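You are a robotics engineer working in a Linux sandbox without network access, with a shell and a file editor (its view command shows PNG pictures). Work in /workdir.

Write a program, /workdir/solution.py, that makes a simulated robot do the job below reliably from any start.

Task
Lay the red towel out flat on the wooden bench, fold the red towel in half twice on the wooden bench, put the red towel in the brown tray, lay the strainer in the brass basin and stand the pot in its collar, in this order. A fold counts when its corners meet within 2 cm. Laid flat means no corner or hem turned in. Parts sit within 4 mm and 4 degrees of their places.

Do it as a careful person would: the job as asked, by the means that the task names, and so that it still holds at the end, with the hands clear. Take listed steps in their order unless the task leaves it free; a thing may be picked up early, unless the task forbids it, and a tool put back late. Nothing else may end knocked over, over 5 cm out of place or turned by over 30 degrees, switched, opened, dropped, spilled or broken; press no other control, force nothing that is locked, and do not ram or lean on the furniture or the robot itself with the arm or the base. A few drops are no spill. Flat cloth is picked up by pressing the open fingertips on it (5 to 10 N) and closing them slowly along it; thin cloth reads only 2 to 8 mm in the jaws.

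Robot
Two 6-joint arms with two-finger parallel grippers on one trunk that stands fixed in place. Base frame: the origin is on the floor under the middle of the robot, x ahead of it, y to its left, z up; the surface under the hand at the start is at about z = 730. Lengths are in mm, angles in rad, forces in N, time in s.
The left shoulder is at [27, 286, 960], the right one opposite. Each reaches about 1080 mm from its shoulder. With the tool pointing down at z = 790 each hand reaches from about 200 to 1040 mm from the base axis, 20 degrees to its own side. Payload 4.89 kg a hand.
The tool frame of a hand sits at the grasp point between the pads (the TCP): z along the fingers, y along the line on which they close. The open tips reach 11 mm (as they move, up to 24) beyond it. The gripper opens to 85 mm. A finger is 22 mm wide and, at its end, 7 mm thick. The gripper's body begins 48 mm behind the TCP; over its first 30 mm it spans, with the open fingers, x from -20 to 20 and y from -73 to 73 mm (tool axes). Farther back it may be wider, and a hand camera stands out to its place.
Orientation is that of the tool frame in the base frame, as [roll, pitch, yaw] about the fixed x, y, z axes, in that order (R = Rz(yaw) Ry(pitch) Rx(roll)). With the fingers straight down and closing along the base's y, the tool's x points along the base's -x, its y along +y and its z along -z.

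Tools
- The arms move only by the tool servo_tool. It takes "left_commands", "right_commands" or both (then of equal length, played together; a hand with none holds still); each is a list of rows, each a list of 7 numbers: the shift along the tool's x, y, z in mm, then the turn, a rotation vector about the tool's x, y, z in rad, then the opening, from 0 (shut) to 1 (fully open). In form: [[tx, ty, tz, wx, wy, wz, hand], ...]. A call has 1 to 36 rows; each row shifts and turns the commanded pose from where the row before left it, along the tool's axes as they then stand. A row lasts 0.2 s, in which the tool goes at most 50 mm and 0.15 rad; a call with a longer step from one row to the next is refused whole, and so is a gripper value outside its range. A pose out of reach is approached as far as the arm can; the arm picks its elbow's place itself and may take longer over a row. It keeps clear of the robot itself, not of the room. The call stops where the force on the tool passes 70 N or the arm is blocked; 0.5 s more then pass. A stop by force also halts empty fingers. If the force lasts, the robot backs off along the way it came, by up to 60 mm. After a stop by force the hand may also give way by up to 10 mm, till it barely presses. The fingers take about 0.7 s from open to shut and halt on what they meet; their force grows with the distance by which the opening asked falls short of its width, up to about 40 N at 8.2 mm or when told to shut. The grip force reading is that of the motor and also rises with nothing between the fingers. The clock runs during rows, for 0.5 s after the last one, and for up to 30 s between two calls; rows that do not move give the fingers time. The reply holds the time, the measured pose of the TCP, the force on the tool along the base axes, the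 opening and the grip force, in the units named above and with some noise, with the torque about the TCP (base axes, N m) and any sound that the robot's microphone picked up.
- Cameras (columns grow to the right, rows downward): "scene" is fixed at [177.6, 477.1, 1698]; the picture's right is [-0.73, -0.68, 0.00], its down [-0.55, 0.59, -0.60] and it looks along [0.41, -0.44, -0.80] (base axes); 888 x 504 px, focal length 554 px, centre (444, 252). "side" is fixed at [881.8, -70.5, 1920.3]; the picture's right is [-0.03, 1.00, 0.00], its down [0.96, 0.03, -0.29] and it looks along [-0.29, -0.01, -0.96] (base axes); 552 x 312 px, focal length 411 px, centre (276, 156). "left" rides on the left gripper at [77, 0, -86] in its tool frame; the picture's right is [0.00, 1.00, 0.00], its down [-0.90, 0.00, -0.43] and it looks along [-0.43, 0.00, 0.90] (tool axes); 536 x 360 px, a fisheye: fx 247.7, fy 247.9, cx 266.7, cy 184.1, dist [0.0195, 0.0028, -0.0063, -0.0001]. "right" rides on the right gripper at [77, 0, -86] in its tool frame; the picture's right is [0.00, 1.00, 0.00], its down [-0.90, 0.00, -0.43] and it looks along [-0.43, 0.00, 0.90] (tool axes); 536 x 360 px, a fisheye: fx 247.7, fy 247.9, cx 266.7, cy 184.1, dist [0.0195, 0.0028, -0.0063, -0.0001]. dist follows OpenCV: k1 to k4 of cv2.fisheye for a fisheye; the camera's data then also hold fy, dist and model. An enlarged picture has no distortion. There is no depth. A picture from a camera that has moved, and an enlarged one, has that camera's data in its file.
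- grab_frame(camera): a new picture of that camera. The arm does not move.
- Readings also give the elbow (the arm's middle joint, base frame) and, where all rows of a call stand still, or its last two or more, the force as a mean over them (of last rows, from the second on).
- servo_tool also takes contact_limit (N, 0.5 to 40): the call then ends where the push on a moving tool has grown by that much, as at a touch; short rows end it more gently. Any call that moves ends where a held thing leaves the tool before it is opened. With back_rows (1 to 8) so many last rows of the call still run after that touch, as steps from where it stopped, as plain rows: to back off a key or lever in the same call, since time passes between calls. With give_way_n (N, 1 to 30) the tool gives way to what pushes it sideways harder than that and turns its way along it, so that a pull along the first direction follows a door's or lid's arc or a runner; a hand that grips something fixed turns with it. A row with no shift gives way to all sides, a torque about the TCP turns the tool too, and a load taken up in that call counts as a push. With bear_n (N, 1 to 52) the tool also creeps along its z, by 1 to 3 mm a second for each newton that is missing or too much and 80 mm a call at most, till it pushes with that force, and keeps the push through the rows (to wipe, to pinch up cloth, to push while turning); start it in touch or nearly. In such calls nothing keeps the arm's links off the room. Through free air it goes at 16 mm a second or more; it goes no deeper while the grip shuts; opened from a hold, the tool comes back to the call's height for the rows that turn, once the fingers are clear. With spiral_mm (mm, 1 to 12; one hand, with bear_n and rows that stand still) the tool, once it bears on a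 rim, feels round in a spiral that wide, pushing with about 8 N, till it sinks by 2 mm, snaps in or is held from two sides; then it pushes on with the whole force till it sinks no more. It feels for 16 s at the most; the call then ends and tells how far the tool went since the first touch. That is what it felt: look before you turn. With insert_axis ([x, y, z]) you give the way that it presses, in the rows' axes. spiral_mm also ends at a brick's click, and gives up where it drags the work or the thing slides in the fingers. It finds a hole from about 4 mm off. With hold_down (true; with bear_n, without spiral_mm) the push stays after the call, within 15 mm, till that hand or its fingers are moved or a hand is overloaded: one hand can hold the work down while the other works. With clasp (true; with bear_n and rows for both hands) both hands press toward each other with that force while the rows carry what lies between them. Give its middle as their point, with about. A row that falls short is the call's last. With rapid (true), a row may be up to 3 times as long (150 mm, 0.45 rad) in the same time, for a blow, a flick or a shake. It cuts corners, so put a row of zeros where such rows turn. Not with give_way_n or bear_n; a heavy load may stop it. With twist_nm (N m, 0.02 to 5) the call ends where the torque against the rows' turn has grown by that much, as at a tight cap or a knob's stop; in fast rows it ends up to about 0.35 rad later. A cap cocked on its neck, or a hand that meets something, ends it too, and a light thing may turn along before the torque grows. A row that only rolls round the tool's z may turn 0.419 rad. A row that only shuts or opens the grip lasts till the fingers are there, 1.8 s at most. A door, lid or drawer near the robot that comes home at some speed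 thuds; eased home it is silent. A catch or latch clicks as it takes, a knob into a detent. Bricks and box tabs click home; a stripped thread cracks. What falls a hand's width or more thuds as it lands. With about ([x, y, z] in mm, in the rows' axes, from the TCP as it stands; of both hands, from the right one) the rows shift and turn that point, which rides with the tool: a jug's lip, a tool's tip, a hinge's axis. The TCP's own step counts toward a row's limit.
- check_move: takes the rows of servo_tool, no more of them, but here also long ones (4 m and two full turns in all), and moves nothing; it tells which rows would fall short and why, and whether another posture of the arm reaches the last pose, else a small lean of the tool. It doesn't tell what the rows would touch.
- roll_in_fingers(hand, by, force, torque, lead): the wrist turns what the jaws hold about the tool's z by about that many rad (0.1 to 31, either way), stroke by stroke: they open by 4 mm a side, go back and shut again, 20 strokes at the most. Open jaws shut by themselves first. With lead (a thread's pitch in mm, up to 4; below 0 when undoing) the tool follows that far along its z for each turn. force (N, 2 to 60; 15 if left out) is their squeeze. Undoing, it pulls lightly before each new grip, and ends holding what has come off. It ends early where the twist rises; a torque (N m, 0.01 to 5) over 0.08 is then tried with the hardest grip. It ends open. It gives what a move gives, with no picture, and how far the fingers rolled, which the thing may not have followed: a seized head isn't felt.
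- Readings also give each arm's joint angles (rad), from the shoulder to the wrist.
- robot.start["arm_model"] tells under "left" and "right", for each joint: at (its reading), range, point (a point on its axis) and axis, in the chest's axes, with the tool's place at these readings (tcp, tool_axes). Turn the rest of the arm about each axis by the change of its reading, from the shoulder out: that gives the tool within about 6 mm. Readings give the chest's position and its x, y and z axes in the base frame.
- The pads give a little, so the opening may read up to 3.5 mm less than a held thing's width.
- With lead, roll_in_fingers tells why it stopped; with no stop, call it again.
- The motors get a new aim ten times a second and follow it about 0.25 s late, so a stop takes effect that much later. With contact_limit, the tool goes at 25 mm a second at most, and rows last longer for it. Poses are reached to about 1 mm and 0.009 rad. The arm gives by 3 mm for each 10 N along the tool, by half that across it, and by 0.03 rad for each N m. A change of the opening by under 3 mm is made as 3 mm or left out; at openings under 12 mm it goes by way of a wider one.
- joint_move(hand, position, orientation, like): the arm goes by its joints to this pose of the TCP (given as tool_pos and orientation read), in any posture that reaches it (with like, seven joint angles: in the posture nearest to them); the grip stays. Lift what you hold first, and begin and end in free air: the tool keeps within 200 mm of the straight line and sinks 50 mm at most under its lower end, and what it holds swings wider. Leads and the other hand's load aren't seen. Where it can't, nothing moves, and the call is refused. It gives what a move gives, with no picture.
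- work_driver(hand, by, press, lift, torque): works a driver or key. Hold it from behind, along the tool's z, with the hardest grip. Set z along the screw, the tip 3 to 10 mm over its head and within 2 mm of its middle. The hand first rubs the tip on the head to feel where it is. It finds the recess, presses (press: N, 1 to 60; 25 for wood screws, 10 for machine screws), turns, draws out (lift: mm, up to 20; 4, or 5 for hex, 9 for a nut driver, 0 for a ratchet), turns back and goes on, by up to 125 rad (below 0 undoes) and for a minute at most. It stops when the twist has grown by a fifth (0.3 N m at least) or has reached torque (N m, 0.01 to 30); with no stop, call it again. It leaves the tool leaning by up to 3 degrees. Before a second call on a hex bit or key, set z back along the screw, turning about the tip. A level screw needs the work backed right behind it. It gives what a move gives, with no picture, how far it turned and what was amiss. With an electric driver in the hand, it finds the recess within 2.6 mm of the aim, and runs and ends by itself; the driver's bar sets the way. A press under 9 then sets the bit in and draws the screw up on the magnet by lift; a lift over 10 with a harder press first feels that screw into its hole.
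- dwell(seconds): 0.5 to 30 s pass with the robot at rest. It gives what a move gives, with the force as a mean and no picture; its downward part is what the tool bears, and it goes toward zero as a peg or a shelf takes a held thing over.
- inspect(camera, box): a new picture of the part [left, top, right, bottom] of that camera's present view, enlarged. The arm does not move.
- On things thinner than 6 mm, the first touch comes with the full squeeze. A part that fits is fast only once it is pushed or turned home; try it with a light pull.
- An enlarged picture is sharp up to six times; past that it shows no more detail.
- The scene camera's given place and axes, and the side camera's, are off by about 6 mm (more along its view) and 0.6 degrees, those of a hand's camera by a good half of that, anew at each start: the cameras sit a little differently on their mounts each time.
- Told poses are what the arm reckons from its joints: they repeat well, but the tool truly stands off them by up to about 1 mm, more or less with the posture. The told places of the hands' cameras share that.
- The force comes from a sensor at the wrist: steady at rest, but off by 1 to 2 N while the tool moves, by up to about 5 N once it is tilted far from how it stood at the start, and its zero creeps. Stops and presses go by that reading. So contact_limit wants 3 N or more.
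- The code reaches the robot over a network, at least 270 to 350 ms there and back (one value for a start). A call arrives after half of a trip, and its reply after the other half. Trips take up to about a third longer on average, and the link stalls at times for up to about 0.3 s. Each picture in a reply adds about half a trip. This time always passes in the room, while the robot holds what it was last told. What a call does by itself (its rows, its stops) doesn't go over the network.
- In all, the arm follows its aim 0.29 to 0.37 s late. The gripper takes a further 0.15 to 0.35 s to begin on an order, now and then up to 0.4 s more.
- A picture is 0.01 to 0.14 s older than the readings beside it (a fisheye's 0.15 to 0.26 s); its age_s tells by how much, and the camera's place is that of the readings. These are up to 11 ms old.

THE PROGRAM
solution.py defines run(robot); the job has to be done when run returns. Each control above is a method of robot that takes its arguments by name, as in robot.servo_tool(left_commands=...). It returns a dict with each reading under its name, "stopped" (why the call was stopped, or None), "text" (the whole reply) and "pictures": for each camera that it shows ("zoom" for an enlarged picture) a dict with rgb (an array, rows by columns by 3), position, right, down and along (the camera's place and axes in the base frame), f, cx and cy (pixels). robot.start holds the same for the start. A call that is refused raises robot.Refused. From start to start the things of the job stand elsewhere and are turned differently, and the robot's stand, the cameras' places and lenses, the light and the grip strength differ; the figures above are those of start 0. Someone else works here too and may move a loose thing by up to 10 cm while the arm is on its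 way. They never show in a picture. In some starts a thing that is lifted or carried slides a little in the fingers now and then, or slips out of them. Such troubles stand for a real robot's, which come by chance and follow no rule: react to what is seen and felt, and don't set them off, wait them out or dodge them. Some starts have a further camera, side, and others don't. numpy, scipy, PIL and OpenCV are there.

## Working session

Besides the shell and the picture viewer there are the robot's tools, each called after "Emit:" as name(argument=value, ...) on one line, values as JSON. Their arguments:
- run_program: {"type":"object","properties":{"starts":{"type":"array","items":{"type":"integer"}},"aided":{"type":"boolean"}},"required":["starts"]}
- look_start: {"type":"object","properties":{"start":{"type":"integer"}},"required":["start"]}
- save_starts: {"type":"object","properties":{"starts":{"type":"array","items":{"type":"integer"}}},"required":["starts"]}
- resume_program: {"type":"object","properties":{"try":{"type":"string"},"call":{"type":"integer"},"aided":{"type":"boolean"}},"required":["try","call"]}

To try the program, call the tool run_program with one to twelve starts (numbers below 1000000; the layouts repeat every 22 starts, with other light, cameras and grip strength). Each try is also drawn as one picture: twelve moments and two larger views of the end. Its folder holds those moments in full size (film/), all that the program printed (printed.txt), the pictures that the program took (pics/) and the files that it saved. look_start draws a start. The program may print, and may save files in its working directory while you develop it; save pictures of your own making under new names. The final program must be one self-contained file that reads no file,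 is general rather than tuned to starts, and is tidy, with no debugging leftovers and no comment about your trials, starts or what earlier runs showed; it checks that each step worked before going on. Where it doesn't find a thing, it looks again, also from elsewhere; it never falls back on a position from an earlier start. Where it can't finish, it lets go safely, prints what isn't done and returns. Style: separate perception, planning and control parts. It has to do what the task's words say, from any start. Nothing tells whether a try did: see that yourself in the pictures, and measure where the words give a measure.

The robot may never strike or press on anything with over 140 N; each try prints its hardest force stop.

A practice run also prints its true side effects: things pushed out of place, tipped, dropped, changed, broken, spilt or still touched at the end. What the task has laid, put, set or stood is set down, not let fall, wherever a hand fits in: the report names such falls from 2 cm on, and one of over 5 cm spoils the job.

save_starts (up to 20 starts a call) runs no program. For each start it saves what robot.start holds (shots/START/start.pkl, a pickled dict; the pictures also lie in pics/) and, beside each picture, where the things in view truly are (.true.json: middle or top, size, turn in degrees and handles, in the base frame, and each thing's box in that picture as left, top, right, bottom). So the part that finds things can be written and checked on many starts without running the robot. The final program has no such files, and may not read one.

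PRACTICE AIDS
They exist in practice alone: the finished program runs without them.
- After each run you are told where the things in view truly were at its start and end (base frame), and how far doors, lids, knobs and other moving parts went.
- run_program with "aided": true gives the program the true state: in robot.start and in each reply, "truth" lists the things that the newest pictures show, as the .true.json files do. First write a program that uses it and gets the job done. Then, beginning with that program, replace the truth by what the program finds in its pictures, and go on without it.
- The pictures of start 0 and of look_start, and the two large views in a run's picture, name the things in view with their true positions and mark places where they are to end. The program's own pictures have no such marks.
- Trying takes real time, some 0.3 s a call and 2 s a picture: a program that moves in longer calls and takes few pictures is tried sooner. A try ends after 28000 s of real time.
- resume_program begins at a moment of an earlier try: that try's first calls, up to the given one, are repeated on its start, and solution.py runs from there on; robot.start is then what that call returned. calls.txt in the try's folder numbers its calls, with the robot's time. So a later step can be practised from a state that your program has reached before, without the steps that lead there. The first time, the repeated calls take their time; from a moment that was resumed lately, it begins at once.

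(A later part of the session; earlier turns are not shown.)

```bash
cd /workdir && wc -l src/* && cat src/10_geometry.py src/20_maps.py src/21_bench.py src/22_towel.py
```

```text
  118 src/10_geometry.py
  101 src/20_maps.py
   49 src/21_bench.py
  228 src/22_towel.py
  168 src/24_brass.py
   86 src/30_reach.py
  258 src/32_cloth.py
   85 src/34_stack.py
   98 src/40_control.py
   31 src/42_eyes.py
   47 src/44_scene.py
  192 src/50_towel.py
  153 src/60_brass.py
    9 src/70_run.py
 1623 total
"""Lay the towel flat, fold it twice, put it in the tray, then stack the basin, strainer and pot.

The parts, in order: geometry, perception, planning, control, the job.
Lengths are in mm and angles in rad; a height named h is counted from the bench top.
"""
from dataclasses import dataclass, replace
from functools import partial
from itertools import combinations, permutations, product

import cv2
import numpy as np
from scipy import ndimage, optimize
from scipy.spatial.transform import Rotation

BENCH_Z = 730.0
BENCH_SIZE = np.array([820.0, 1220.0])
LONG, SHORT = 400.0, 300.0

HANDS = ('left', 'right')
SIDE = {'left': 1, 'right': -1}
OTHER = {'left': 'right', 'right': 'left'}
FULL_GAP = 85.0
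CAMERA_IN_TOOL = np.array([77.0, 0.0, -86.0])
TOOL_DOWN = np.diag([-1.0, 1.0, -1.0])


class Trouble(Exception):
    """A step did not go as planned."""


# ---------------------------------------------------------------------------
# Geometry
# ---------------------------------------------------------------------------

def unit(v):
    v = np.asarray(v, float)
    return v / np.maximum(np.linalg.norm(v, axis=-1, keepdims=True), 1e-9)


def dist(a, b):
    return float(np.linalg.norm(np.subtract(a, b)))


def perp(v):
    return np.array([-v[1], v[0]])


def heading(v):
    return float(np.arctan2(v[1], v[0]))


def direction(angle):
    return np.stack([np.cos(angle), np.sin(angle)], -1)


def wrap(angle, period=2 * np.pi):
    return (angle + period / 2) % period - period / 2


def facing(v, toward):
    """v or its opposite, whichever agrees with toward."""
    return v if v @ toward >= 0 else -v


def swing(lean):
    """The rotation that swings a hanging axis toward the level vector lean, by its length."""
    return Rotation.from_rotvec([lean[1], -lean[0], 0]).as_matrix()


def tip_length(gap):
    """How far the fingertips reach beyond the tool's centre point at this opening."""
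    return float(np.interp(gap, [20, 30, 40, 50, 60, 70, 85], [24, 23.2, 22.3, 20.8, 18.7, 16.1, 10.8]))


@dataclass(frozen=True)
class Pose:
    """A hand, placed by the point between its fingertips. At yaw 0 it closes along y."""
    xy: np.ndarray
    h: float
    yaw: float = 0.0
    lean: tuple = (0.0, 0.0)
    gap: float = FULL_GAP
    squeeze: bool = False

    def but(self, **changes):
        return replace(self, **changes)

    def vector(self):
        return np.array([*self.xy, self.h, self.yaw, *self.lean, self.gap], float)

    def toward(self, goal, share):
        v = self.vector() + share * (goal.vector() - self.vector())
        return Pose(v[:2], v[2], v[3], v[4:6], v[6], goal.squeeze)

    def axes(self):
        return swing(self.lean) @ Rotation.from_euler('z', self.yaw).as_matrix() @ TOOL_DOWN

    def with_axes(self, axes):
        lean = unit(axes[:2, 2]) * np.arccos(np.clip(-axes[2, 2], -1, 1))
        yaw = heading((swing(-lean) @ axes @ TOOL_DOWN)[:2, 0])
        return self.but(yaw=self.yaw + wrap(yaw - self.yaw), lean=lean)

    def tipped(self, lean):
        return self.with_axes(swing(lean) @ self.axes())

    def shifted(self, by):
        return self.but(xy=self.xy + by[:2], h=self.h + by[2])

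    def backed(self, by):
        return self.shifted(-by * self.axes()[:, 2])

    def tcp(self):
        return np.array([*self.xy, BENCH_Z + self.h]) - tip_length(self.gap) * self.axes()[:, 2]

    def camera(self):
        return self.tcp() + self.axes() @ CAMERA_IN_TOOL


# ---------------------------------------------------------------------------
# Perception: pictures and maps
# ---------------------------------------------------------------------------

def project(picture, points):
    """Column and row of base-frame points in a picture."""
    ray = np.asarray(points, float) - picture['position']
    x, y, z = (ray @ picture[axis] for axis in ('right', 'down', 'along'))
    if picture.get('model') == 'fisheye':
        radius = np.hypot(x, y) + 1e-9
        angle = np.arctan2(radius, z)
        scale = angle * np.polyval([*picture['dist'][::-1], 1], np.minimum(angle, 1.5) ** 2) / radius
    else:
        scale = 1 / np.maximum(z, 1e-3)
    return np.stack([picture['cx'] + picture['f'] * scale * x,
                     picture['cy'] + picture.get('fy', picture['f']) * scale * y], -1)


def remounted(picture, mount):
    """The picture with its camera shifted and turned, both in the camera's own axes."""
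    axes = np.array([picture['right'], picture['down'], picture['along']]).T
    right, down, along = (axes @ Rotation.from_rotvec(mount[3:]).as_matrix()).T
    return dict(picture, position=picture['position'] + axes @ mount[:3], right=right, down=down, along=along)


def clear_of_fingers(picture, pose):
    """The pixels of a hand camera's picture that its own gripper does not hide."""
    clear = np.ones(picture['rgb'].shape[:2], np.uint8)
    pad, tip = pose.gap / 2, tip_length(pose.gap)
    for box in (((-14, pad - 3, tip + 3), (14, pad + 11, tip - 22)),
                ((-16, pad - 3, tip - 16), (16, pad + 20, tip - 45)),
                ((-23, pad - 9, tip - 38), (23, pad + 36, -45)),
                ((-23, 0, -45), (23, 75, -60))):
        points = np.stack(np.meshgrid(*np.linspace(*box, 4).T), -1).reshape(-1, 3)
        for side in (1, -1):
            pixels = project(picture, pose.tcp() + points * [1, side, 1] @ pose.axes().T)
            cv2.fillConvexPoly(clear, cv2.convexHull(np.clip(pixels, -2e4, 2e4).astype(np.int32)), 0)
    return clear


def sees(picture, pixels):
    clear = picture.get('clear', np.ones(picture['rgb'].shape[:2], np.uint8))
    return ndimage.map_coordinates(clear, np.moveaxis(pixels[..., ::-1], -1, 0), order=0) > 0


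def circle(xy, radius, h=0.0, count=16):
    return at_height(xy + radius * direction(np.linspace(0, 2 * np.pi, count, endpoint=False)), h)


def at_height(xy, h):
    xy = np.asarray(xy, float)
    return np.concatenate([xy, np.full_like(xy[..., :1], BENCH_Z + h)], -1)


def colour_layers(rgb, blur=1.0):
    """Brightness, redness and yellowness as logarithms, so that the light only shifts them."""
    log = np.log(cv2.GaussianBlur(rgb.astype(np.float32), (0, 0), blur) + 4)
    return log[..., 1], log[..., 0] - log[..., 1], log[..., 1] - log[..., 2]


class Map:
    """A picture redrawn as a level plane at height h: rows run along x, columns along y."""

    def __init__(self, picture, low, high, res=1.0, h=2.0):
        self.low, self.res = np.array(low, float), res
        self.xy = np.stack(np.meshgrid(*(np.arange(a, b, res) for a, b in zip(low, high)), indexing='ij'), -1)
        pixel = project(picture, at_height(self.xy, h)).astype(np.float32)
        self.seen = sees(picture, pixel)
        self.rgb = cv2.remap(picture['rgb'], pixel, None, cv2.INTER_LINEAR, borderMode=cv2.BORDER_REPLICATE)
        self.light, self.red, self.yellow = colour_layers(self.rgb)

    def place(self, cell):
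        return self.low + np.asarray(cell, float) * self.res

    def sample(self, layer, xy):
        cell = np.moveaxis((np.asarray(xy) - self.low) / self.res, -1, 0)
        return ndimage.map_coordinates(layer, cell, order=1, mode='nearest')

    def morph(self, mask, operation, radius):
        size = 2 * int(round(radius / self.res)) + 1
        disc = cv2.getStructuringElement(cv2.MORPH_ELLIPSE, (size, size))
        return cv2.morphologyEx(mask.astype(np.uint8), operation, disc) > 0

    def blur(self, layer, radius):
        return cv2.GaussianBlur(layer.astype(np.float32), (0, 0), radius / self.res)

    def wood(self):
        """Brightness, redness and yellowness of the bench top, which fills most of the map."""
        bare = self.seen & (self.yellow > np.percentile(self.yellow[self.seen], 75) - 0.1)
        return [np.median(layer[bare]) for layer in (self.light, self.red, self.yellow)]

    def best_match(self, mask, clearance):
        """How well, up to 1, and where a shape fits the mask. clearance tells how far points are outside it."""
        steps = np.arange(-200, 201, self.res)
        outside = clearance(np.stack(np.meshgrid(steps, steps, indexing='ij'), -1))
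        body, rim, round_it = outside < 0, abs(outside + 6) < 6, abs(outside - 7) < 6
        kernel = 0.25 * body / body.sum() + 0.25 * rim / rim.sum() - 0.5 * round_it / round_it.sum()
        score = cv2.filter2D((2 * mask.astype(np.float32) - 1) * self.seen, -1, kernel, borderType=cv2.BORDER_CONSTANT)
        return score.max(), self.place(np.unravel_index(np.argmax(score), score.shape))


# ---------------------------------------------------------------------------
# Perception: the bench and the tray
# ---------------------------------------------------------------------------

@dataclass
class Bench:
    low: np.ndarray
    high: np.ndarray


def find_bench(picture):
    """The bench by its near left corner: wood within it, floor beyond. None if that is not in view."""
    view = Map(picture, picture['position'][:2] - 400, picture['position'][:2] + 400, res=4.0, h=0.0)
    warmth = view.red + view.yellow + 0.3 * view.light
    levels = np.percentile(warmth[view.seen], [15, 90])
    wood = np.sign(warmth - levels.mean()) * view.seen
    within = np.cumsum(np.cumsum(wood[::-1], 0)[::-1], 1)
    cell = np.unravel_index(np.argmax(within), within.shape)
    if 2 * within[cell] - wood.sum() < 0.6 * view.seen.sum() or not 5 < min(cell) <= max(cell) < len(wood) - 5:
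        return None
    low = view.place(cell) + [10, -10 - BENCH_SIZE[1]]
    return Bench(low, low + BENCH_SIZE)


@dataclass
class Tray:
    xy: np.ndarray
    yaw: float
    SIZE = np.array([230.0, 290.0])
    RIM = 22.0

    def axes(self):
        return direction(self.yaw + np.array([0, np.pi / 2]))

    def clearance(self, xy):
        """How far these points are outside the tray."""
        return (abs((xy - self.xy) @ self.axes().T) - self.SIZE / 2).max(-1)


def find_tray(picture, bench):
    view = Map(picture, bench.low - 30, bench.high, res=2.0, h=Tray.RIM)
    light, _, yellow = view.wood()
    dark = (light - view.light) + 3 * (yellow - view.yellow) > 0.9
    matches = {yaw: view.best_match(dark, Tray(np.zeros(2), yaw).clearance) for yaw in np.arange(-0.8, 0.8, 0.02)}
    yaw = max(matches, key=lambda yaw: matches[yaw][0])
    score, xy = matches[yaw]
    return Tray(xy, yaw) if score > 0.5 else None


# ---------------------------------------------------------------------------
# Perception: the towel
# ---------------------------------------------------------------------------

def towel_mask(view, tray):
    """The red checks and the pale stripes round them, or None where there are none."""
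    light, red, yellow = view.wood()
    checks = view.morph(view.seen & (view.red > red + 0.42) & (view.yellow < yellow - 0.17), cv2.MORPH_OPEN, 2)
    stripes = view.morph(checks, cv2.MORPH_CLOSE, 12) & ~checks
    if checks.sum() * view.res ** 2 < 1000 or not stripes.any():
        return None
    unlike_wood = yellow - view.yellow + 0.3 * np.maximum(view.red - red - 0.1, 0)
    mask = (unlike_wood > 0.6 * np.median(unlike_wood[stripes])) & view.seen
    # Glare on the bench and the tray's floor are pale too, but less pink, and the floor is darker than the cloth by it.
    glow, pink = view.light + view.red - light - red, view.red - view.yellow - red + yellow
    cloth_glow = view.blur(glow * checks, 12) / (view.blur(checks, 12) + 1e-6)
    by_pink = view.morph(view.morph(pink > 0.18, cv2.MORPH_CLOSE, 8), cv2.MORPH_DILATE, 3)
    mask &= np.where(tray.clearance(view.xy) < 5, (glow > cloth_glow - 0.14) | (pink > 0.33), (glow > -1.2) & by_pink)
    mask = checks | (mask & view.morph(checks, cv2.MORPH_DILATE, 24))
    mask = view.morph(view.morph(mask, cv2.MORPH_OPEN, 1), cv2.MORPH_CLOSE, 3)
    labels, count = ndimage.label(view.morph(ndimage.binary_fill_holes(mask), cv2.MORPH_OPEN, 2))
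    return labels == 1 + np.argmax(ndimage.sum(checks, labels, range(1, count + 1)))


@dataclass(eq=False)
class Tip:
    """A point of the outline that juts out. hems: how well each of its sides follows the weave."""
    index: int
    xy: np.ndarray
    sides: np.ndarray
    hems: np.ndarray

    @property
    def inward(self):
        return unit(self.sides.sum(0))

    @property
    def angle(self):
        return float(np.arccos(np.clip(self.sides[0] @ self.sides[1], -1, 1)))

    @property
    def cornerness(self):
        return float(self.hems.mean() * np.exp(-((self.angle - np.pi / 2) / 0.45) ** 2))


class Towel:
    """The towel as seen from above. The outline has a point for each mm."""

    def __init__(self, view, mask):
        self.view, self.mask = view, mask
        self.share = mask.sum() * view.res ** 2 / (LONG * SHORT)
        self.middle = view.xy[mask].mean(0)
        self.whole = not (mask & ~ndimage.binary_erosion(view.seen, iterations=3, border_value=1)).any()
        rings = cv2.findContours(mask.astype(np.uint8), cv2.RETR_EXTERNAL, cv2.CHAIN_APPROX_NONE)[0]
        ring = ndimage.gaussian_filter1d(view.place(max(rings, key=len)[:, 0, ::-1]), 1.5, axis=0, mode='wrap')
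        ring = np.vstack([ring, ring[:1]])
        run = np.r_[0, np.cumsum(np.linalg.norm(np.diff(ring, axis=0), axis=1))]
        self.outline = np.stack([np.interp(np.arange(0, run[-1]), run, axis) for axis in ring.T], 1)
        along_x, along_y = np.gradient(view.red)
        slope = (along_x + 1j * along_y) * view.morph(mask, cv2.MORPH_ERODE, 3)
        self.contrast = np.abs(slope) ** 2
        self.weave = self.contrast * np.exp(4j * np.angle(slope))
        self.tips = self.find_tips()

    def follows_weave(self, points, way):
        """1 where the checks at these points run along way or across it, -1 where on the bias."""
        weave = self.view.sample(self.weave, points).sum() / (self.view.sample(self.contrast, points).sum() + 1e-9)
        return float((weave * np.exp(-4j * heading(way))).real)

    def axes(self):
        """The two ways in which the checks run, the one nearer to x first."""
        return direction(np.angle(self.weave.sum()) / 4 + np.array([0, np.pi / 2]))

    def size(self):
        return np.ptp(np.percentile(self.outline @ self.axes().T, [4, 96], axis=0), axis=0)

    def diagonals(self):
        """The ways out to the corners of an oblong outline, by [low or high end] of each of the axes."""
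        return unit(np.array(list(product((-1, 1), repeat=2))) @ self.axes()).reshape(2, 2, 2)

    def corners(self):
        reach = self.diagonals() @ self.outline.T
        weights = np.exp(2 * (reach - reach.max(-1, keepdims=True)))
        return weights @ self.outline / weights.sum(-1, keepdims=True)

    def find_tips(self):
        ring = self.outline @ [1, 1j]
        bend = np.mean([np.angle((np.roll(ring, -k) - ring) * np.conj(ring - np.roll(ring, k))) for k in (12, 28)], 0)
        tips = []
        for index in np.flatnonzero((bend == ndimage.maximum_filter1d(bend, 41, mode='wrap')) & (bend > 0.5)):
            sides, hems = [], []
            for sign in (-1, 1):
                points = self.outline[(index + sign * np.arange(5, 40)) % len(ring)]
                way = unit(points[-8:].mean(0) - points[:8].mean(0))
                sides.append(way)
                hems.append(self.follows_weave(points[:, None] + np.outer(np.arange(4, 18), sign * perp(way)), way))
            tips.append(Tip(index, self.outline[index], np.array(sides), np.array(hems)))
        return tips


class Checks:
    """The grid of checks that fits the towel's upper face; it may bend like a polynomial of this degree."""
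    PITCH = 33.5

    def __init__(self, towel, degree):
        self.towel, view = towel, towel.view
        self.xy, self.red, body, self.inner = (layer[::3, ::3] for layer in (
            view.xy, view.red, *(view.morph(towel.mask, cv2.MORPH_ERODE, rim) for rim in (3, 1 + 7 * degree))))
        self.counts, self.strength = map(np.array, zip(*(self.count(way, degree) for way in towel.axes())))
        redness = np.cos(2 * np.pi * self.counts).min(0)
        checks, stripes = body & (redness > 0.45), body & (redness < -0.45)
        is_red = self.red > (np.median(self.red[checks]) + np.percentile(self.red[stripes], 70)) / 2
        self.sure, self.amiss = checks | stripes, (checks & ~is_red) | (stripes & is_red)

    def count(self, way, degree):
        """The running number of checks along way, and how strongly the picture shows them."""
        inner, turn = self.inner, 2j * np.pi
        red = (self.red - self.red[inner].mean()) * inner
        x, y = np.moveaxis((self.xy - self.towel.middle) / 200, -1, 0)
        warps = np.stack([x ** i * y ** j for i in range(degree + 1) for j in range(degree + 1 - i)][1:], -1)
        count = self.xy @ way / self.PITCH
        wave = ndimage.gaussian_filter(red * np.exp(-turn * count), 5) * inner
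        steps = np.concatenate([(np.roll(wave, 1, axis) * wave.conj())[inner] for axis in (0, 1)])
        terms = np.concatenate([(np.roll(warps, 1, axis) - warps)[inner] for axis in (0, 1)])
        fit = np.linalg.lstsq(terms * abs(steps)[:, None], np.angle(steps) * abs(steps), rcond=None)[0]
        count += warps @ fit / (2 * np.pi)
        wave = red * np.exp(-turn * count)
        ripple = np.angle(ndimage.gaussian_filter(wave, 7) / wave.sum()) if degree > 1 else 0
        return count + (np.angle(wave.sum()) + ripple) / (2 * np.pi), abs(wave.sum()) / abs(red).sum()

    def at(self, xy):
        view = self.towel.view
        return np.array([view.sample(counts, view.low + (xy - view.low) / 3) for counts in self.counts])

    def disorder(self, xy=(0, 0), radius=np.inf):
        """The share of the face, within radius of xy, that breaks the grid: another layer shows there."""
        near = np.linalg.norm(self.xy - xy, axis=-1) < radius
        return self.amiss[near].sum() / (self.sure[near].sum() + 1)


@dataclass
class Flap:
    """A place of the outline beyond which depth mm of cloth are missing: turned in, over or under."""
    xy: np.ndarray
    outward: np.ndarray
    depth: float


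class Sheet:
    """A towel that lies mostly open. Counting its checks tells which part of the cloth each outline point is."""
    CHECKS = np.array([8.82, 12.32])
    HEM_PHASE = np.array([0.28, 0.19])
    SIZE = CHECKS * Checks.PITCH
    CORNERS = SIZE * [[0, 0], [0, 1], [1, 1], [1, 0]]

    def __init__(self, towel):
        self.towel, self.checks = towel, Checks(towel, 3)
        counts = self.checks.at(towel.outline)
        short_first = np.argsort(np.ptp(counts, axis=1))
        self.axes = towel.axes()[short_first]
        self.cloth = Checks.PITCH * np.stack(list(map(self.from_hem, counts[short_first], self.CHECKS, self.HEM_PHASE)), 1)
        self.regular = self.checks.strength.min() > 0.33 and all(np.ptp(self.cloth, axis=0) < self.SIZE + 35)
        self.flaps = self.find_flaps()
        self.missing = sum(flap.depth for flap in self.flaps)
        self.worst = max((flap.depth for flap in self.flaps), default=0.0)

    @staticmethod
    def from_hem(counts, total, phase):
        """The counts from the place where the first hem must be, whichever way round the pattern lies."""
        hems = (np.floor(counts.min()) + np.arange(-5, 4)[:, None] + [phase, -(phase + total) % 1]).reshape(-1, 1)
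        beyond = np.maximum(hems - counts, counts - hems - total)
        on_hem = np.maximum((abs(beyond) < 0.07).sum(1) - 60, 0)
        off_centre = abs(hems[:, 0] + total / 2 - counts.mean())
        return counts - hems[np.argmax(on_hem - (beyond > 0.12).sum(1) - off_centre)]

    def flap_at(self, place):
        """The cloth that is missing between the outline and this place on the towel's rim."""
        nearest = np.argmin(np.linalg.norm(self.cloth - place, axis=1))
        depth = -cv2.pointPolygonTest(self.cloth.astype(np.float32), tuple(map(float, place)), True)
        normal = np.trunc(2.001 * (place / self.SIZE - 0.5))
        outward = unit(max(depth, 0) * unit(place - self.cloth[nearest]) + 6 * normal)
        rounding = np.interp(np.linalg.norm(self.CORNERS - place, axis=1).min(), [0, 25], [5, 0])
        return Flap(self.towel.outline[nearest], outward @ self.axes, depth - rounding)

    def find_flaps(self):
        rim = np.vstack([np.linspace(self.CORNERS[k - 1], self.CORNERS[k], 30, endpoint=False) for k in range(4)])
        flaps = []
        for flap in sorted(map(self.flap_at, rim), key=lambda flap: -flap.depth):
            if flap.depth > 7.5 and all(dist(flap.xy, other.xy) > max(45, other.depth) for other in flaps):
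                flaps.append(flap)
        return flaps

    def flaps_on_top(self):
        """Those that may lie on top: at the far hem, which lands first, only those that break the grid of checks."""
        return [flap for flap in self.flaps
                if flap.outward[0] < 0.3 or self.checks.disorder(flap.xy, flap.depth + 12) > 0.06]


def read_sheet(towel):
    sheet = Sheet(towel) if towel.share > 0.72 else None
    return sheet if sheet and sheet.regular else None


def middle_line(towel, axis):
    """The two ends of the line that has as many checks before it as behind it, along this axis of the towel."""
    counts = Checks(towel, 2).at(towel.outline)
    counts -= np.percentile(counts, [10, 90], axis=1).mean(0)[:, None]
    return towel.outline[[np.argmin(abs(counts[axis]) + (side * counts[1 - axis] < 0)) for side in (-1, 1)]]


def is_folded(towel, times):
    """Whether the towel has the size that so many folds give it, and one even layer on top."""
    excess = np.sort(towel.size()) - [SHORT / 2, LONG / times]
    return all(abs(excess - 5) < 22) and towel.share * 2 ** times > 0.85 and Checks(towel, 1).disorder() < 0.04 * times


def corner_heights(from_left, from_right, parallax):
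    """How high the corners stand, by two views in which each mm of height shifts them by parallax along y."""
    shift = (from_right.corners() - from_left.corners())[..., 1]
    return (shift - shift.min()) / parallax


def find_towel(picture, bench, tray, res=1.0):
    view = Map(picture, bench.low + 3, bench.high - 3, res)
    mask = towel_mask(view, tray) if view.seen.any() else None
    return None if mask is None else Towel(view, mask)
```

```bash
cd /workdir && cat src/30_reach.py src/32_cloth.py src/40_control.py
```

```text
# ---------------------------------------------------------------------------
# Planning: reach
# ---------------------------------------------------------------------------

def arm_base(hand):
    return np.array([60.0, 420.0 * SIDE[hand], 960.0])


def wrist_frame(hand, pose):
    """The wrist as seen from the arm's base, the way the arm points, and the wrist's middle axis."""
    along = pose.axes()[:, 2]
    wrist = pose.tcp() - 242 * along - arm_base(hand)
    out = direction(heading(wrist) + SIDE[hand] * np.arcsin(min(1.0, 134 / np.hypot(*wrist[:2]))))
    return wrist, out, unit(np.cross(along, [*perp(out), 0]))


def wrist_place(hand, pose):
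    """How far out and how far up from the shoulder the forearm must end for this pose."""
    wrist, out, middle_axis = wrist_frame(hand, pose)
    end = wrist - 100 * middle_axis
    return end[:2] @ out, end[2]


def wrist_roll(hand, pose):
    """The angle of the arm's last joint."""
    _, out, middle_axis = wrist_frame(hand, pose)
    x, y, _ = middle_axis @ pose.axes()
    rough = pose.yaw - heading(out)
    return rough + wrap(np.arctan2(-y, -x) - rough)


def stretch(hand, pose):
    return float(np.hypot(*wrist_place(hand, pose)))


def overreach(hand, pose):
    """1 where the pose is too far for the arm, -1 where it is too near, else 0."""
    return int(stretch(hand, pose) > 805) - int(wrist_place(hand, pose)[0] < 170)


def too_far(hand, xy):
    """By how many mm the upright hand falls short of this place on the bench."""
    return max(0.0, stretch(hand, Pose(xy, 0.0)) - 790)


def meets_shelf(pose, bench):
    """Whether the wrist would be as high and as far back as the shelf over the bench."""
    wrist = pose.tcp() - 242 * pose.axes()[:, 2]
    return bench is not None and wrist[2] > BENCH_Z + 610 and wrist[0] > bench.low[0] + 485


def within_reach(hand, pose, bench):
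    """The same fingertip place, with the hand leant as little as brings it into reach."""
    out = unit(pose.xy - arm_base(hand)[:2])
    for _ in range(25):
        excess = int(meets_shelf(pose, bench)) or overreach(hand, pose)
        if not excess:
            break
        pose = pose.tipped(0.05 * excess * out)
    roll = wrist_roll(hand, pose)
    return pose.but(yaw=pose.yaw + np.clip(roll, -2.9, 2.9) - roll)


def easy_yaw(hand, xy):
    """The yaw at which the wrist's last joint is in the middle of its range."""
    out = xy - arm_base(hand)[:2]
    return heading(out) + SIDE[hand] * 134 / np.linalg.norm(out)


def yaw_for(closing, near=0.0):
    """The yaw nearest to near at which the fingers close along this line."""
    return near + wrap(heading(closing) - np.pi / 2 - near, np.pi)


def untwisted(hand, poses):
    """The poses of one grip, all turned by the same half turns, so that the last joint has most room."""
    choices = [[pose.but(yaw=pose.yaw + turns * np.pi) for pose in poses] for turns in range(-2, 3)]
    return min(choices, key=lambda choice: max(abs(wrist_roll(hand, pose)) for pose in choice))


def eye_pose(xy, height, yaw=0.0, slant=0.0, lean=-0.12):
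    """A pose whose camera is this high and sees xy that far ahead of straight down, past the fingers."""
    pose = Pose(np.zeros(2), 0.0, yaw, lean * direction(yaw))
    return pose.shifted(at_height(xy - height * np.tan(slant) * direction(yaw), height) - pose.camera())


# ---------------------------------------------------------------------------
# Planning: the towel
# ---------------------------------------------------------------------------

TRAIL = 0.6
DIAGONAL = 425.0
STEPS = 40


@dataclass
class Leg:
    """A straight move of one or both hands, in rows of at most step mm, and no fewer than rows."""
    goals: dict
    step: float = 44.0
    rows: int = 1


def alter(poses, **changes):
    return {hand: pose.but(**changes) for hand, pose in poses.items()}


@dataclass(frozen=True)
class Pinch:
    """One finger stands on the cloth, bite mm inward of xy; the other sweeps the edge up to it."""
    xy: np.ndarray
    inward: np.ndarray
    bite: float = 42.0
    yaw: float = 0.0
    press: float = 10.0

    def turned(self, near):
        return replace(self, yaw=yaw_for(self.inward, near))

    def open(self, h):
        gap = self.bite + 15
        return Pose(self.xy + self.inward * (self.bite - gap / 2), h, self.yaw, gap=gap)

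    def shut(self, h):
        return Pose(self.xy + self.inward * self.bite, h, self.yaw, gap=0.0)


def letting_go(poses):
    """Open the hands a little, without a leaning one's lower finger going down, and draw them back."""
    poses = {hand: pose.but(gap=24.0, h=pose.h + 10 * abs(pose.axes()[2, 1])) for hand, pose in poses.items()}
    return [Leg(poses, rows=3), Leg({hand: pose.backed(70) for hand, pose in poses.items()})]


def work_spot(bench, tray, parts):
    """Where both hands reach the open towel, well to the left of everything else."""
    taken = max(tray.xy[1] + tray.SIZE[1] / 2, *(part.xy[1] + part.radius for part in parts))
    return np.array([max(bench.low[0] + 230, 580), min(max(taken + 290, 40), bench.high[1] - 240)])


def too_far_for_both(ends):
    return min(too_far('left', a.xy) + too_far('right', b.xy) for a, b in permutations(ends))


def best_hem(towel, tips):
    """The two tips most likely to be the ends of one hem, a long one if possible, or None."""
    ends = far_ends(tips)
    axis = ends[1].xy - ends[0].xy
    scores = {}
    for tip, other in permutations(tips, 2):
        a, b = tip.xy, other.xy
        if not 250 < dist(a, b) < 435 or too_far_for_both((tip, other)):
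            continue
        band = np.linspace(a, b, 100)[:, None] + np.outer(np.arange(-25, 26, 2), perp(unit(b - a)))
        weave = towel.follows_weave(band, b - a)
        aside = abs((a - b) @ perp(unit(axis)))
        beside_diagonal = (np.linalg.norm(axis) > DIAGONAL and other in ends and aside > 125
                           and min(dist(a, end.xy) for end in ends) > 200)
        if beside_diagonal or (tip.cornerness > 0.35 and weave > 0.3):
            scores[tip, other] = (tip.cornerness + 0.7 * other.cornerness + 0.5 * weave + 0.5 * beside_diagonal
                                  - abs(dist(a, b) - LONG) / 300)
    return max(scores, key=scores.get, default=None)


def far_ends(tips):
    return max(combinations(tips, 2), key=lambda pair: dist(pair[0].xy, pair[1].xy))


def fetching(towel, scene):
    """A pinch on the towel's face, as far as can be from the tray's rim and from the brass parts."""
    places = towel.view.xy[towel.view.morph(towel.mask, cv2.MORPH_ERODE, 15)]
    room = np.min([abs(scene.tray.clearance(places)), *(part.clearance(places) for part in scene.parts.values())], 0)
    return Pinch(places[np.argmax(np.minimum(room, 70) - places[:, 0] / 100)] - [12, 0], np.array([1.0, 0.0])).turned(-0.5)


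def trail_path(hand, spot):
    """Hang the towel from one hand and draw it out along the bench; its tail is then a corner."""
    way = np.array([0.0, SIDE[hand]])
    top = Pose(spot - 300 * way, 520, 0.0, -way, 0.0)
    return [Leg({hand: top}), Leg({hand: top}, rows=2),
            Leg({hand: top.but(xy=spot - 200 * way, h=440)}, step=30),
            Leg({hand: top.but(xy=spot + 245 * way, h=12, lean=-TRAIL * way)}, step=35)]


class Spread:
    """Hang the towel between both hands, swing it out and lay it down toward the robot."""

    def __init__(self, pinches, spot, middle):
        self.spot = spot
        turned_over = perp(unit(pinches[0].xy + pinches[1].xy - 2 * middle))

        def cost(pair):
            left, right = (pinch.xy for pinch in pair)
            return (right - left) @ (0.2 * turned_over + [0, 1]) + 20 * (too_far('left', left) + too_far('right', right))

        given = dict(zip(HANDS, min(permutations(pinches), key=cost)))
        turn = wrap(np.pi / 2 - heading(given['left'].xy - given['right'].xy))
        self.pinches, self.hanging, self.landing = {}, {}, {}
        for hand, pinch in given.items():
            link = unit(given[OTHER[hand]].xy - pinch.xy)
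            twist = turn + wrap(heading(facing(perp(link), pinch.inward)) - heading(pinch.inward))
            slant = -SIDE[hand] * np.clip(np.arcsin(pinch.inward @ link), 0, 1.0)
            yaw, xy = yaw_for(pinch.inward), spot + [-120, 170 * SIDE[hand]]
            taking, self.hanging[hand], self.landing[hand] = untwisted(hand, [
                Pose(pinch.xy, 0.0, yaw), Pose(xy + [350, 0], 330, yaw + twist, (0.0, 0.8 * slant), 0.0),
                Pose(xy, 0.0, yaw + twist + slant, TRAIL * direction(slant), 0.0)])
            self.pinches[hand] = replace(pinch, yaw=taking.yaw)

    def both(self, poses, x, h, span):
        return {hand: pose.but(xy=self.spot + [x, SIDE[hand] * span / 2], h=h) for hand, pose in poses.items()}

    def raised(self):
        span = dist(*(pinch.shut(0).xy for pinch in self.pinches.values()))
        return Leg(self.both(self.hanging, 60, 340, max(span - 30, 200)))

    def stretched(self):
        return Leg(self.both(self.hanging, 60, 340, 525), step=4)

    def fling(self, span):
        """The legs that get ready, the quick ones that swing the free hem out, and those that lay the held one down."""
        drop = np.clip(LONG * SHORT / (span + 55) - 38, 225, 360)
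        x = 10 - drop / 2
        ready = self.both(self.hanging, x + drop - 195, drop + 70, span)
        return ([Leg(ready), Leg(ready, rows=3)],
                [Leg(self.both(self.hanging, x + drop + ahead, drop + up, span), step)
                 for ahead, up, step in ((-135, 70, 31), (75, 40, 72), (-85, -110, 75))],
                [Leg(self.both(self.landing, x + 25, 22, span), step=30), Leg(self.both(self.landing, x, 10, span), step=20)])


@dataclass
class Stroke:
    """One finger stands on the cloth; the other slides outward and back as the hand opens to these gaps.
    rise is the slope by which it goes more lightly."""
    stand: np.ndarray
    outward: np.ndarray
    gaps: np.ndarray
    rise: float = 0.0

    def ends(self):
        return self.stand + np.outer([0, max(self.gaps)], self.outward)

    def legs(self, hand):
        yaw = yaw_for(self.outward, easy_yaw(hand, self.stand))

        def at(gap, h):
            half = gap / 2 + 7
            lean = max(0.35 / half + half / 4000, self.rise)
            return {hand: Pose(self.stand + self.outward * gap / 2, h + half * lean, yaw, self.outward * lean, gap)}

        return [Leg(at(0, 45), rows=4), Leg(at(0, 12)), Leg(at(0, -1), step=6), *(Leg(at(gap, -1)) for gap in self.gaps),
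                Leg(at(self.gaps[-1], -1)), Leg(at(self.gaps[-1], 45))]


def sweeping(stand, outward, rise=0.0):
    """The stroke that sweeps out a flap that lies on top."""
    return Stroke(stand, outward, np.linspace(14, 76, 10), rise)


def uncurling(corner, outward):
    """The stroke that presses down a corner that stands up, bends it the other way and lays it out again."""
    return Stroke(corner - 49 * outward, outward, np.r_[14:47:6, 46, 46, 40:3:-6, 4, 4, 14:71:8])


def hem_to_turn(sheet):
    """Pinches at the ends of the hem by which an open towel is best laid down anew."""
    corners = list(map(sheet.flap_at, sheet.CORNERS))

    def cost(k):
        ends = corners[k - 1], corners[k]
        return sum(max(end.depth, 27) - end.xy[0] / 25 for end in ends) + 45 * (k % 2 == 0) + 20 * too_far_for_both(ends)

    best = min(range(4), key=cost)
    return [Pinch(end.xy, unit(unit(np.sign(sheet.axes @ (sheet.towel.middle - end.xy)) @ sheet.axes) - 0.3 * end.outward))
            for end in (corners[best - 1], corners[best])]


@dataclass(frozen=True)
class Ridge:
    """Both fingers draw the cloth in alike, so that it rises to a ridge at xy."""
    xy: np.ndarray
    yaw: float
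    gap: float
    press: float

    def open(self, h):
        return Pose(self.xy, h, self.yaw, gap=self.gap)

    def shut(self, h):
        return Pose(self.xy, h, self.yaw, gap=0.0)


@dataclass
class Fold:
    """Lift the towel by its middle line till the halves hang together, drop mm long, and trail them down
    along way, so that the hands come to rest at ends."""
    pinches: dict
    ends: dict
    way: np.ndarray
    drop: float

    def before_end(self, by, h, lean=0.0):
        return {hand: Pose(self.ends[hand] - by * self.way, h, yaw_for(self.way, pinch.yaw), -lean * self.way, 0.0)
                for hand, pinch in self.pinches.items()}

    def legs(self):
        drop, at = self.drop, self.before_end
        return [Leg({hand: pinch.shut(drop + 40) for hand, pinch in self.pinches.items()}, step=20),
                Leg(at(drop + 150, drop + 35), step=22), Leg(at(drop + 150, drop + 35), rows=4)]

    def laid(self):
        drop, at = self.drop, self.before_end
        return [Leg(at(drop + 60, drop + 5), step=48), Leg(at(drop - 60, drop - 70, 0.3), step=48),
                Leg(at(20, 22, TRAIL), step=16), Leg(at(0, 12, TRAIL), step=10)]


def first_fold(towel):
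    """Halve the towel's width, with a hand at each end of its middle line."""
    right, left = middle_line(towel, 0)
    along = unit(left - right)
    way = -perp(along)
    pinches = {hand: Ridge(xy - 18 * SIDE[hand] * along, yaw_for(way, -0.5 * SIDE[hand]), 38.0, 12.0)
               for hand, xy in zip(HANDS, (left, right))}
    return Fold(pinches, {hand: pinch.xy + 60 * way for hand, pinch in pinches.items()}, way, 130.0)


def second_fold(strip, tray):
    """Halve the strip's length with one hand, and lay it beside the tray with its spine toward it."""
    near, far = middle_line(strip, 1)
    along, way = unit(far - near), -tray.axes()[1]
    pinch = Ridge(near + 68 * along, yaw_for(perp(along)), 76.0, 22.0)
    return Fold({'right': pinch}, {'right': tray.xy - 215 * way}, way, 168.0)


def stowing(packet, tray):
    """A pinch on the folded towel's spine, and the legs that draw it by that over the rim and into the tray."""
    near, far = packet.corners()[:, 0]
    pinch, back = Pinch((near + far) / 2, perp(unit(far - near)), 22.0).turned(0.0), tray.axes()[1]

    def at(behind, h, lean=0.9):
        return {'right': Pose(tray.xy + behind * back, h, tray.yaw, lean * back, 0.0)}

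    return pinch, [Leg({'right': pinch.shut(30)}, step=10), Leg(at((pinch.xy - tray.xy) @ back, 70), step=15),
                   Leg(at(-70, 62), step=15), Leg(at(-94, 19, 0.5), step=10)]


# ---------------------------------------------------------------------------
# Control
# ---------------------------------------------------------------------------

def retry(times, step, recover):
    for remaining in reversed(range(times)):
        try:
            return step()
        except Trouble:
            recover()
            if not remaining:
                raise


class Arms:
    def __init__(self, robot, bench=None):
        self.robot, self.bench = robot, bench
        self.reading = robot.start
        self.aim = {}
        for hand in HANDS:
            xy = np.array(self.reading[hand + '_tool_pos'][:2])
            self.aim[hand] = Pose(xy, 0.0, easy_yaw(hand, xy), gap=min(self.opening(hand), FULL_GAP))

    def opening(self, hand):
        return self.reading[hand + '_finger_gap']

    def holds(self, hand, width):
        self.reading = self.robot.dwell(seconds=1.0)
        return self.opening(hand) > width

    def force(self, hand):
        return np.array(self.reading[hand + '_wrist_force'])

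    def pose(self, hand):
        axes = Rotation.from_euler('xyz', self.reading[hand + '_orientation']).as_matrix()
        tcp = np.array(self.reading[hand + '_tool_pos'])
        pose = self.aim[hand].but(yaw=easy_yaw(hand, tcp[:2])).with_axes(axes)
        return pose.shifted(tcp - pose.tcp())

    def poses(self, hands=HANDS):
        return {hand: self.pose(hand) for hand in hands}

    def waypoints(self, legs):
        way = {hand: [self.pose(hand)] for hand in HANDS if any(hand in leg.goals for leg in legs)}
        for leg in legs:
            goals = {hand: within_reach(hand, goal, self.bench) for hand, goal in leg.goals.items()}
            ends = {hand: (poses[-1], goals.get(hand, poses[-1])) for hand, poses in way.items()}
            count = leg.rows
            for start, goal in ends.values():
                change = goal.vector() - start.vector()
                count = max(count, np.linalg.norm(change[:3]) / leg.step, dist(start.tcp(), goal.tcp()) / max(leg.step, 45),
                            (abs(change[3]) + np.hypot(*change[4:6])) / 0.14)
            count = int(np.ceil(count))
            for hand, (start, goal) in ends.items():
                way[hand] += [start.toward(goal, (k + 1) / count) for k in range(count)]
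        return way

    @staticmethod
    def row(start, goal):
        back = start.axes().T
        turn = Rotation.from_matrix(back @ goal.axes()).as_rotvec()
        opening = 0.0 if goal.squeeze else np.clip(goal.gap / FULL_GAP, 0, 1)
        return [float(v) for v in (*back @ (goal.tcp() - start.tcp()), *turn, opening)]

    def can_go(self, legs):
        rows = {}
        for hand, poses in self.waypoints(legs).items():
            poses = [poses[int(k)] for k in np.linspace(0, len(poses) - 1, 25)]
            rows[hand + '_commands'] = list(map(self.row, poses, poses[1:]))
        return 'every row is in reach' in self.robot.check_move(**rows)['text']

    def go(self, *legs, **options):
        """Play the legs. Returns whether a touch that was asked for ended them."""
        way = self.waypoints([leg if isinstance(leg, Leg) else Leg(leg) for leg in legs])
        for first in range(0, max(map(len, way.values())) - 1, 36):
            part = {hand: poses[first:first + 37] for hand, poses in way.items()}
            rows = {hand + '_commands': list(map(self.row, poses, poses[1:])) for hand, poses in part.items()}
            try:
                self.reading = self.robot.servo_tool(**rows, **options)
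            except self.robot.Refused as refusal:
                raise Trouble(f'a move was refused: {refusal}') from refusal
            stopped = self.reading['stopped']
            short = 'out of reach' in self.reading['text']
            self.aim.update({hand: poses[0 if stopped or short else -1] for hand, poses in part.items()})
            if stopped and 'as much as was asked' in stopped:
                return True
            if short or stopped:
                raise Trouble(stopped or 'a pose was out of reach')
        return False

    def press(self, poses, newtons):
        """Set the fingertips down on the bench; returns the poses that push with that force."""
        free = {hand: self.force(hand)[2] for hand in poses}
        self.go(Leg(alter(poses, h=12), step=30), Leg(alter(poses, h=0.5), step=6))
        return {hand: pose.but(h=self.pose(hand).h + 0.3 * (self.force(hand)[2] - free[hand] - newtons))
                for hand, pose in poses.items()}
```

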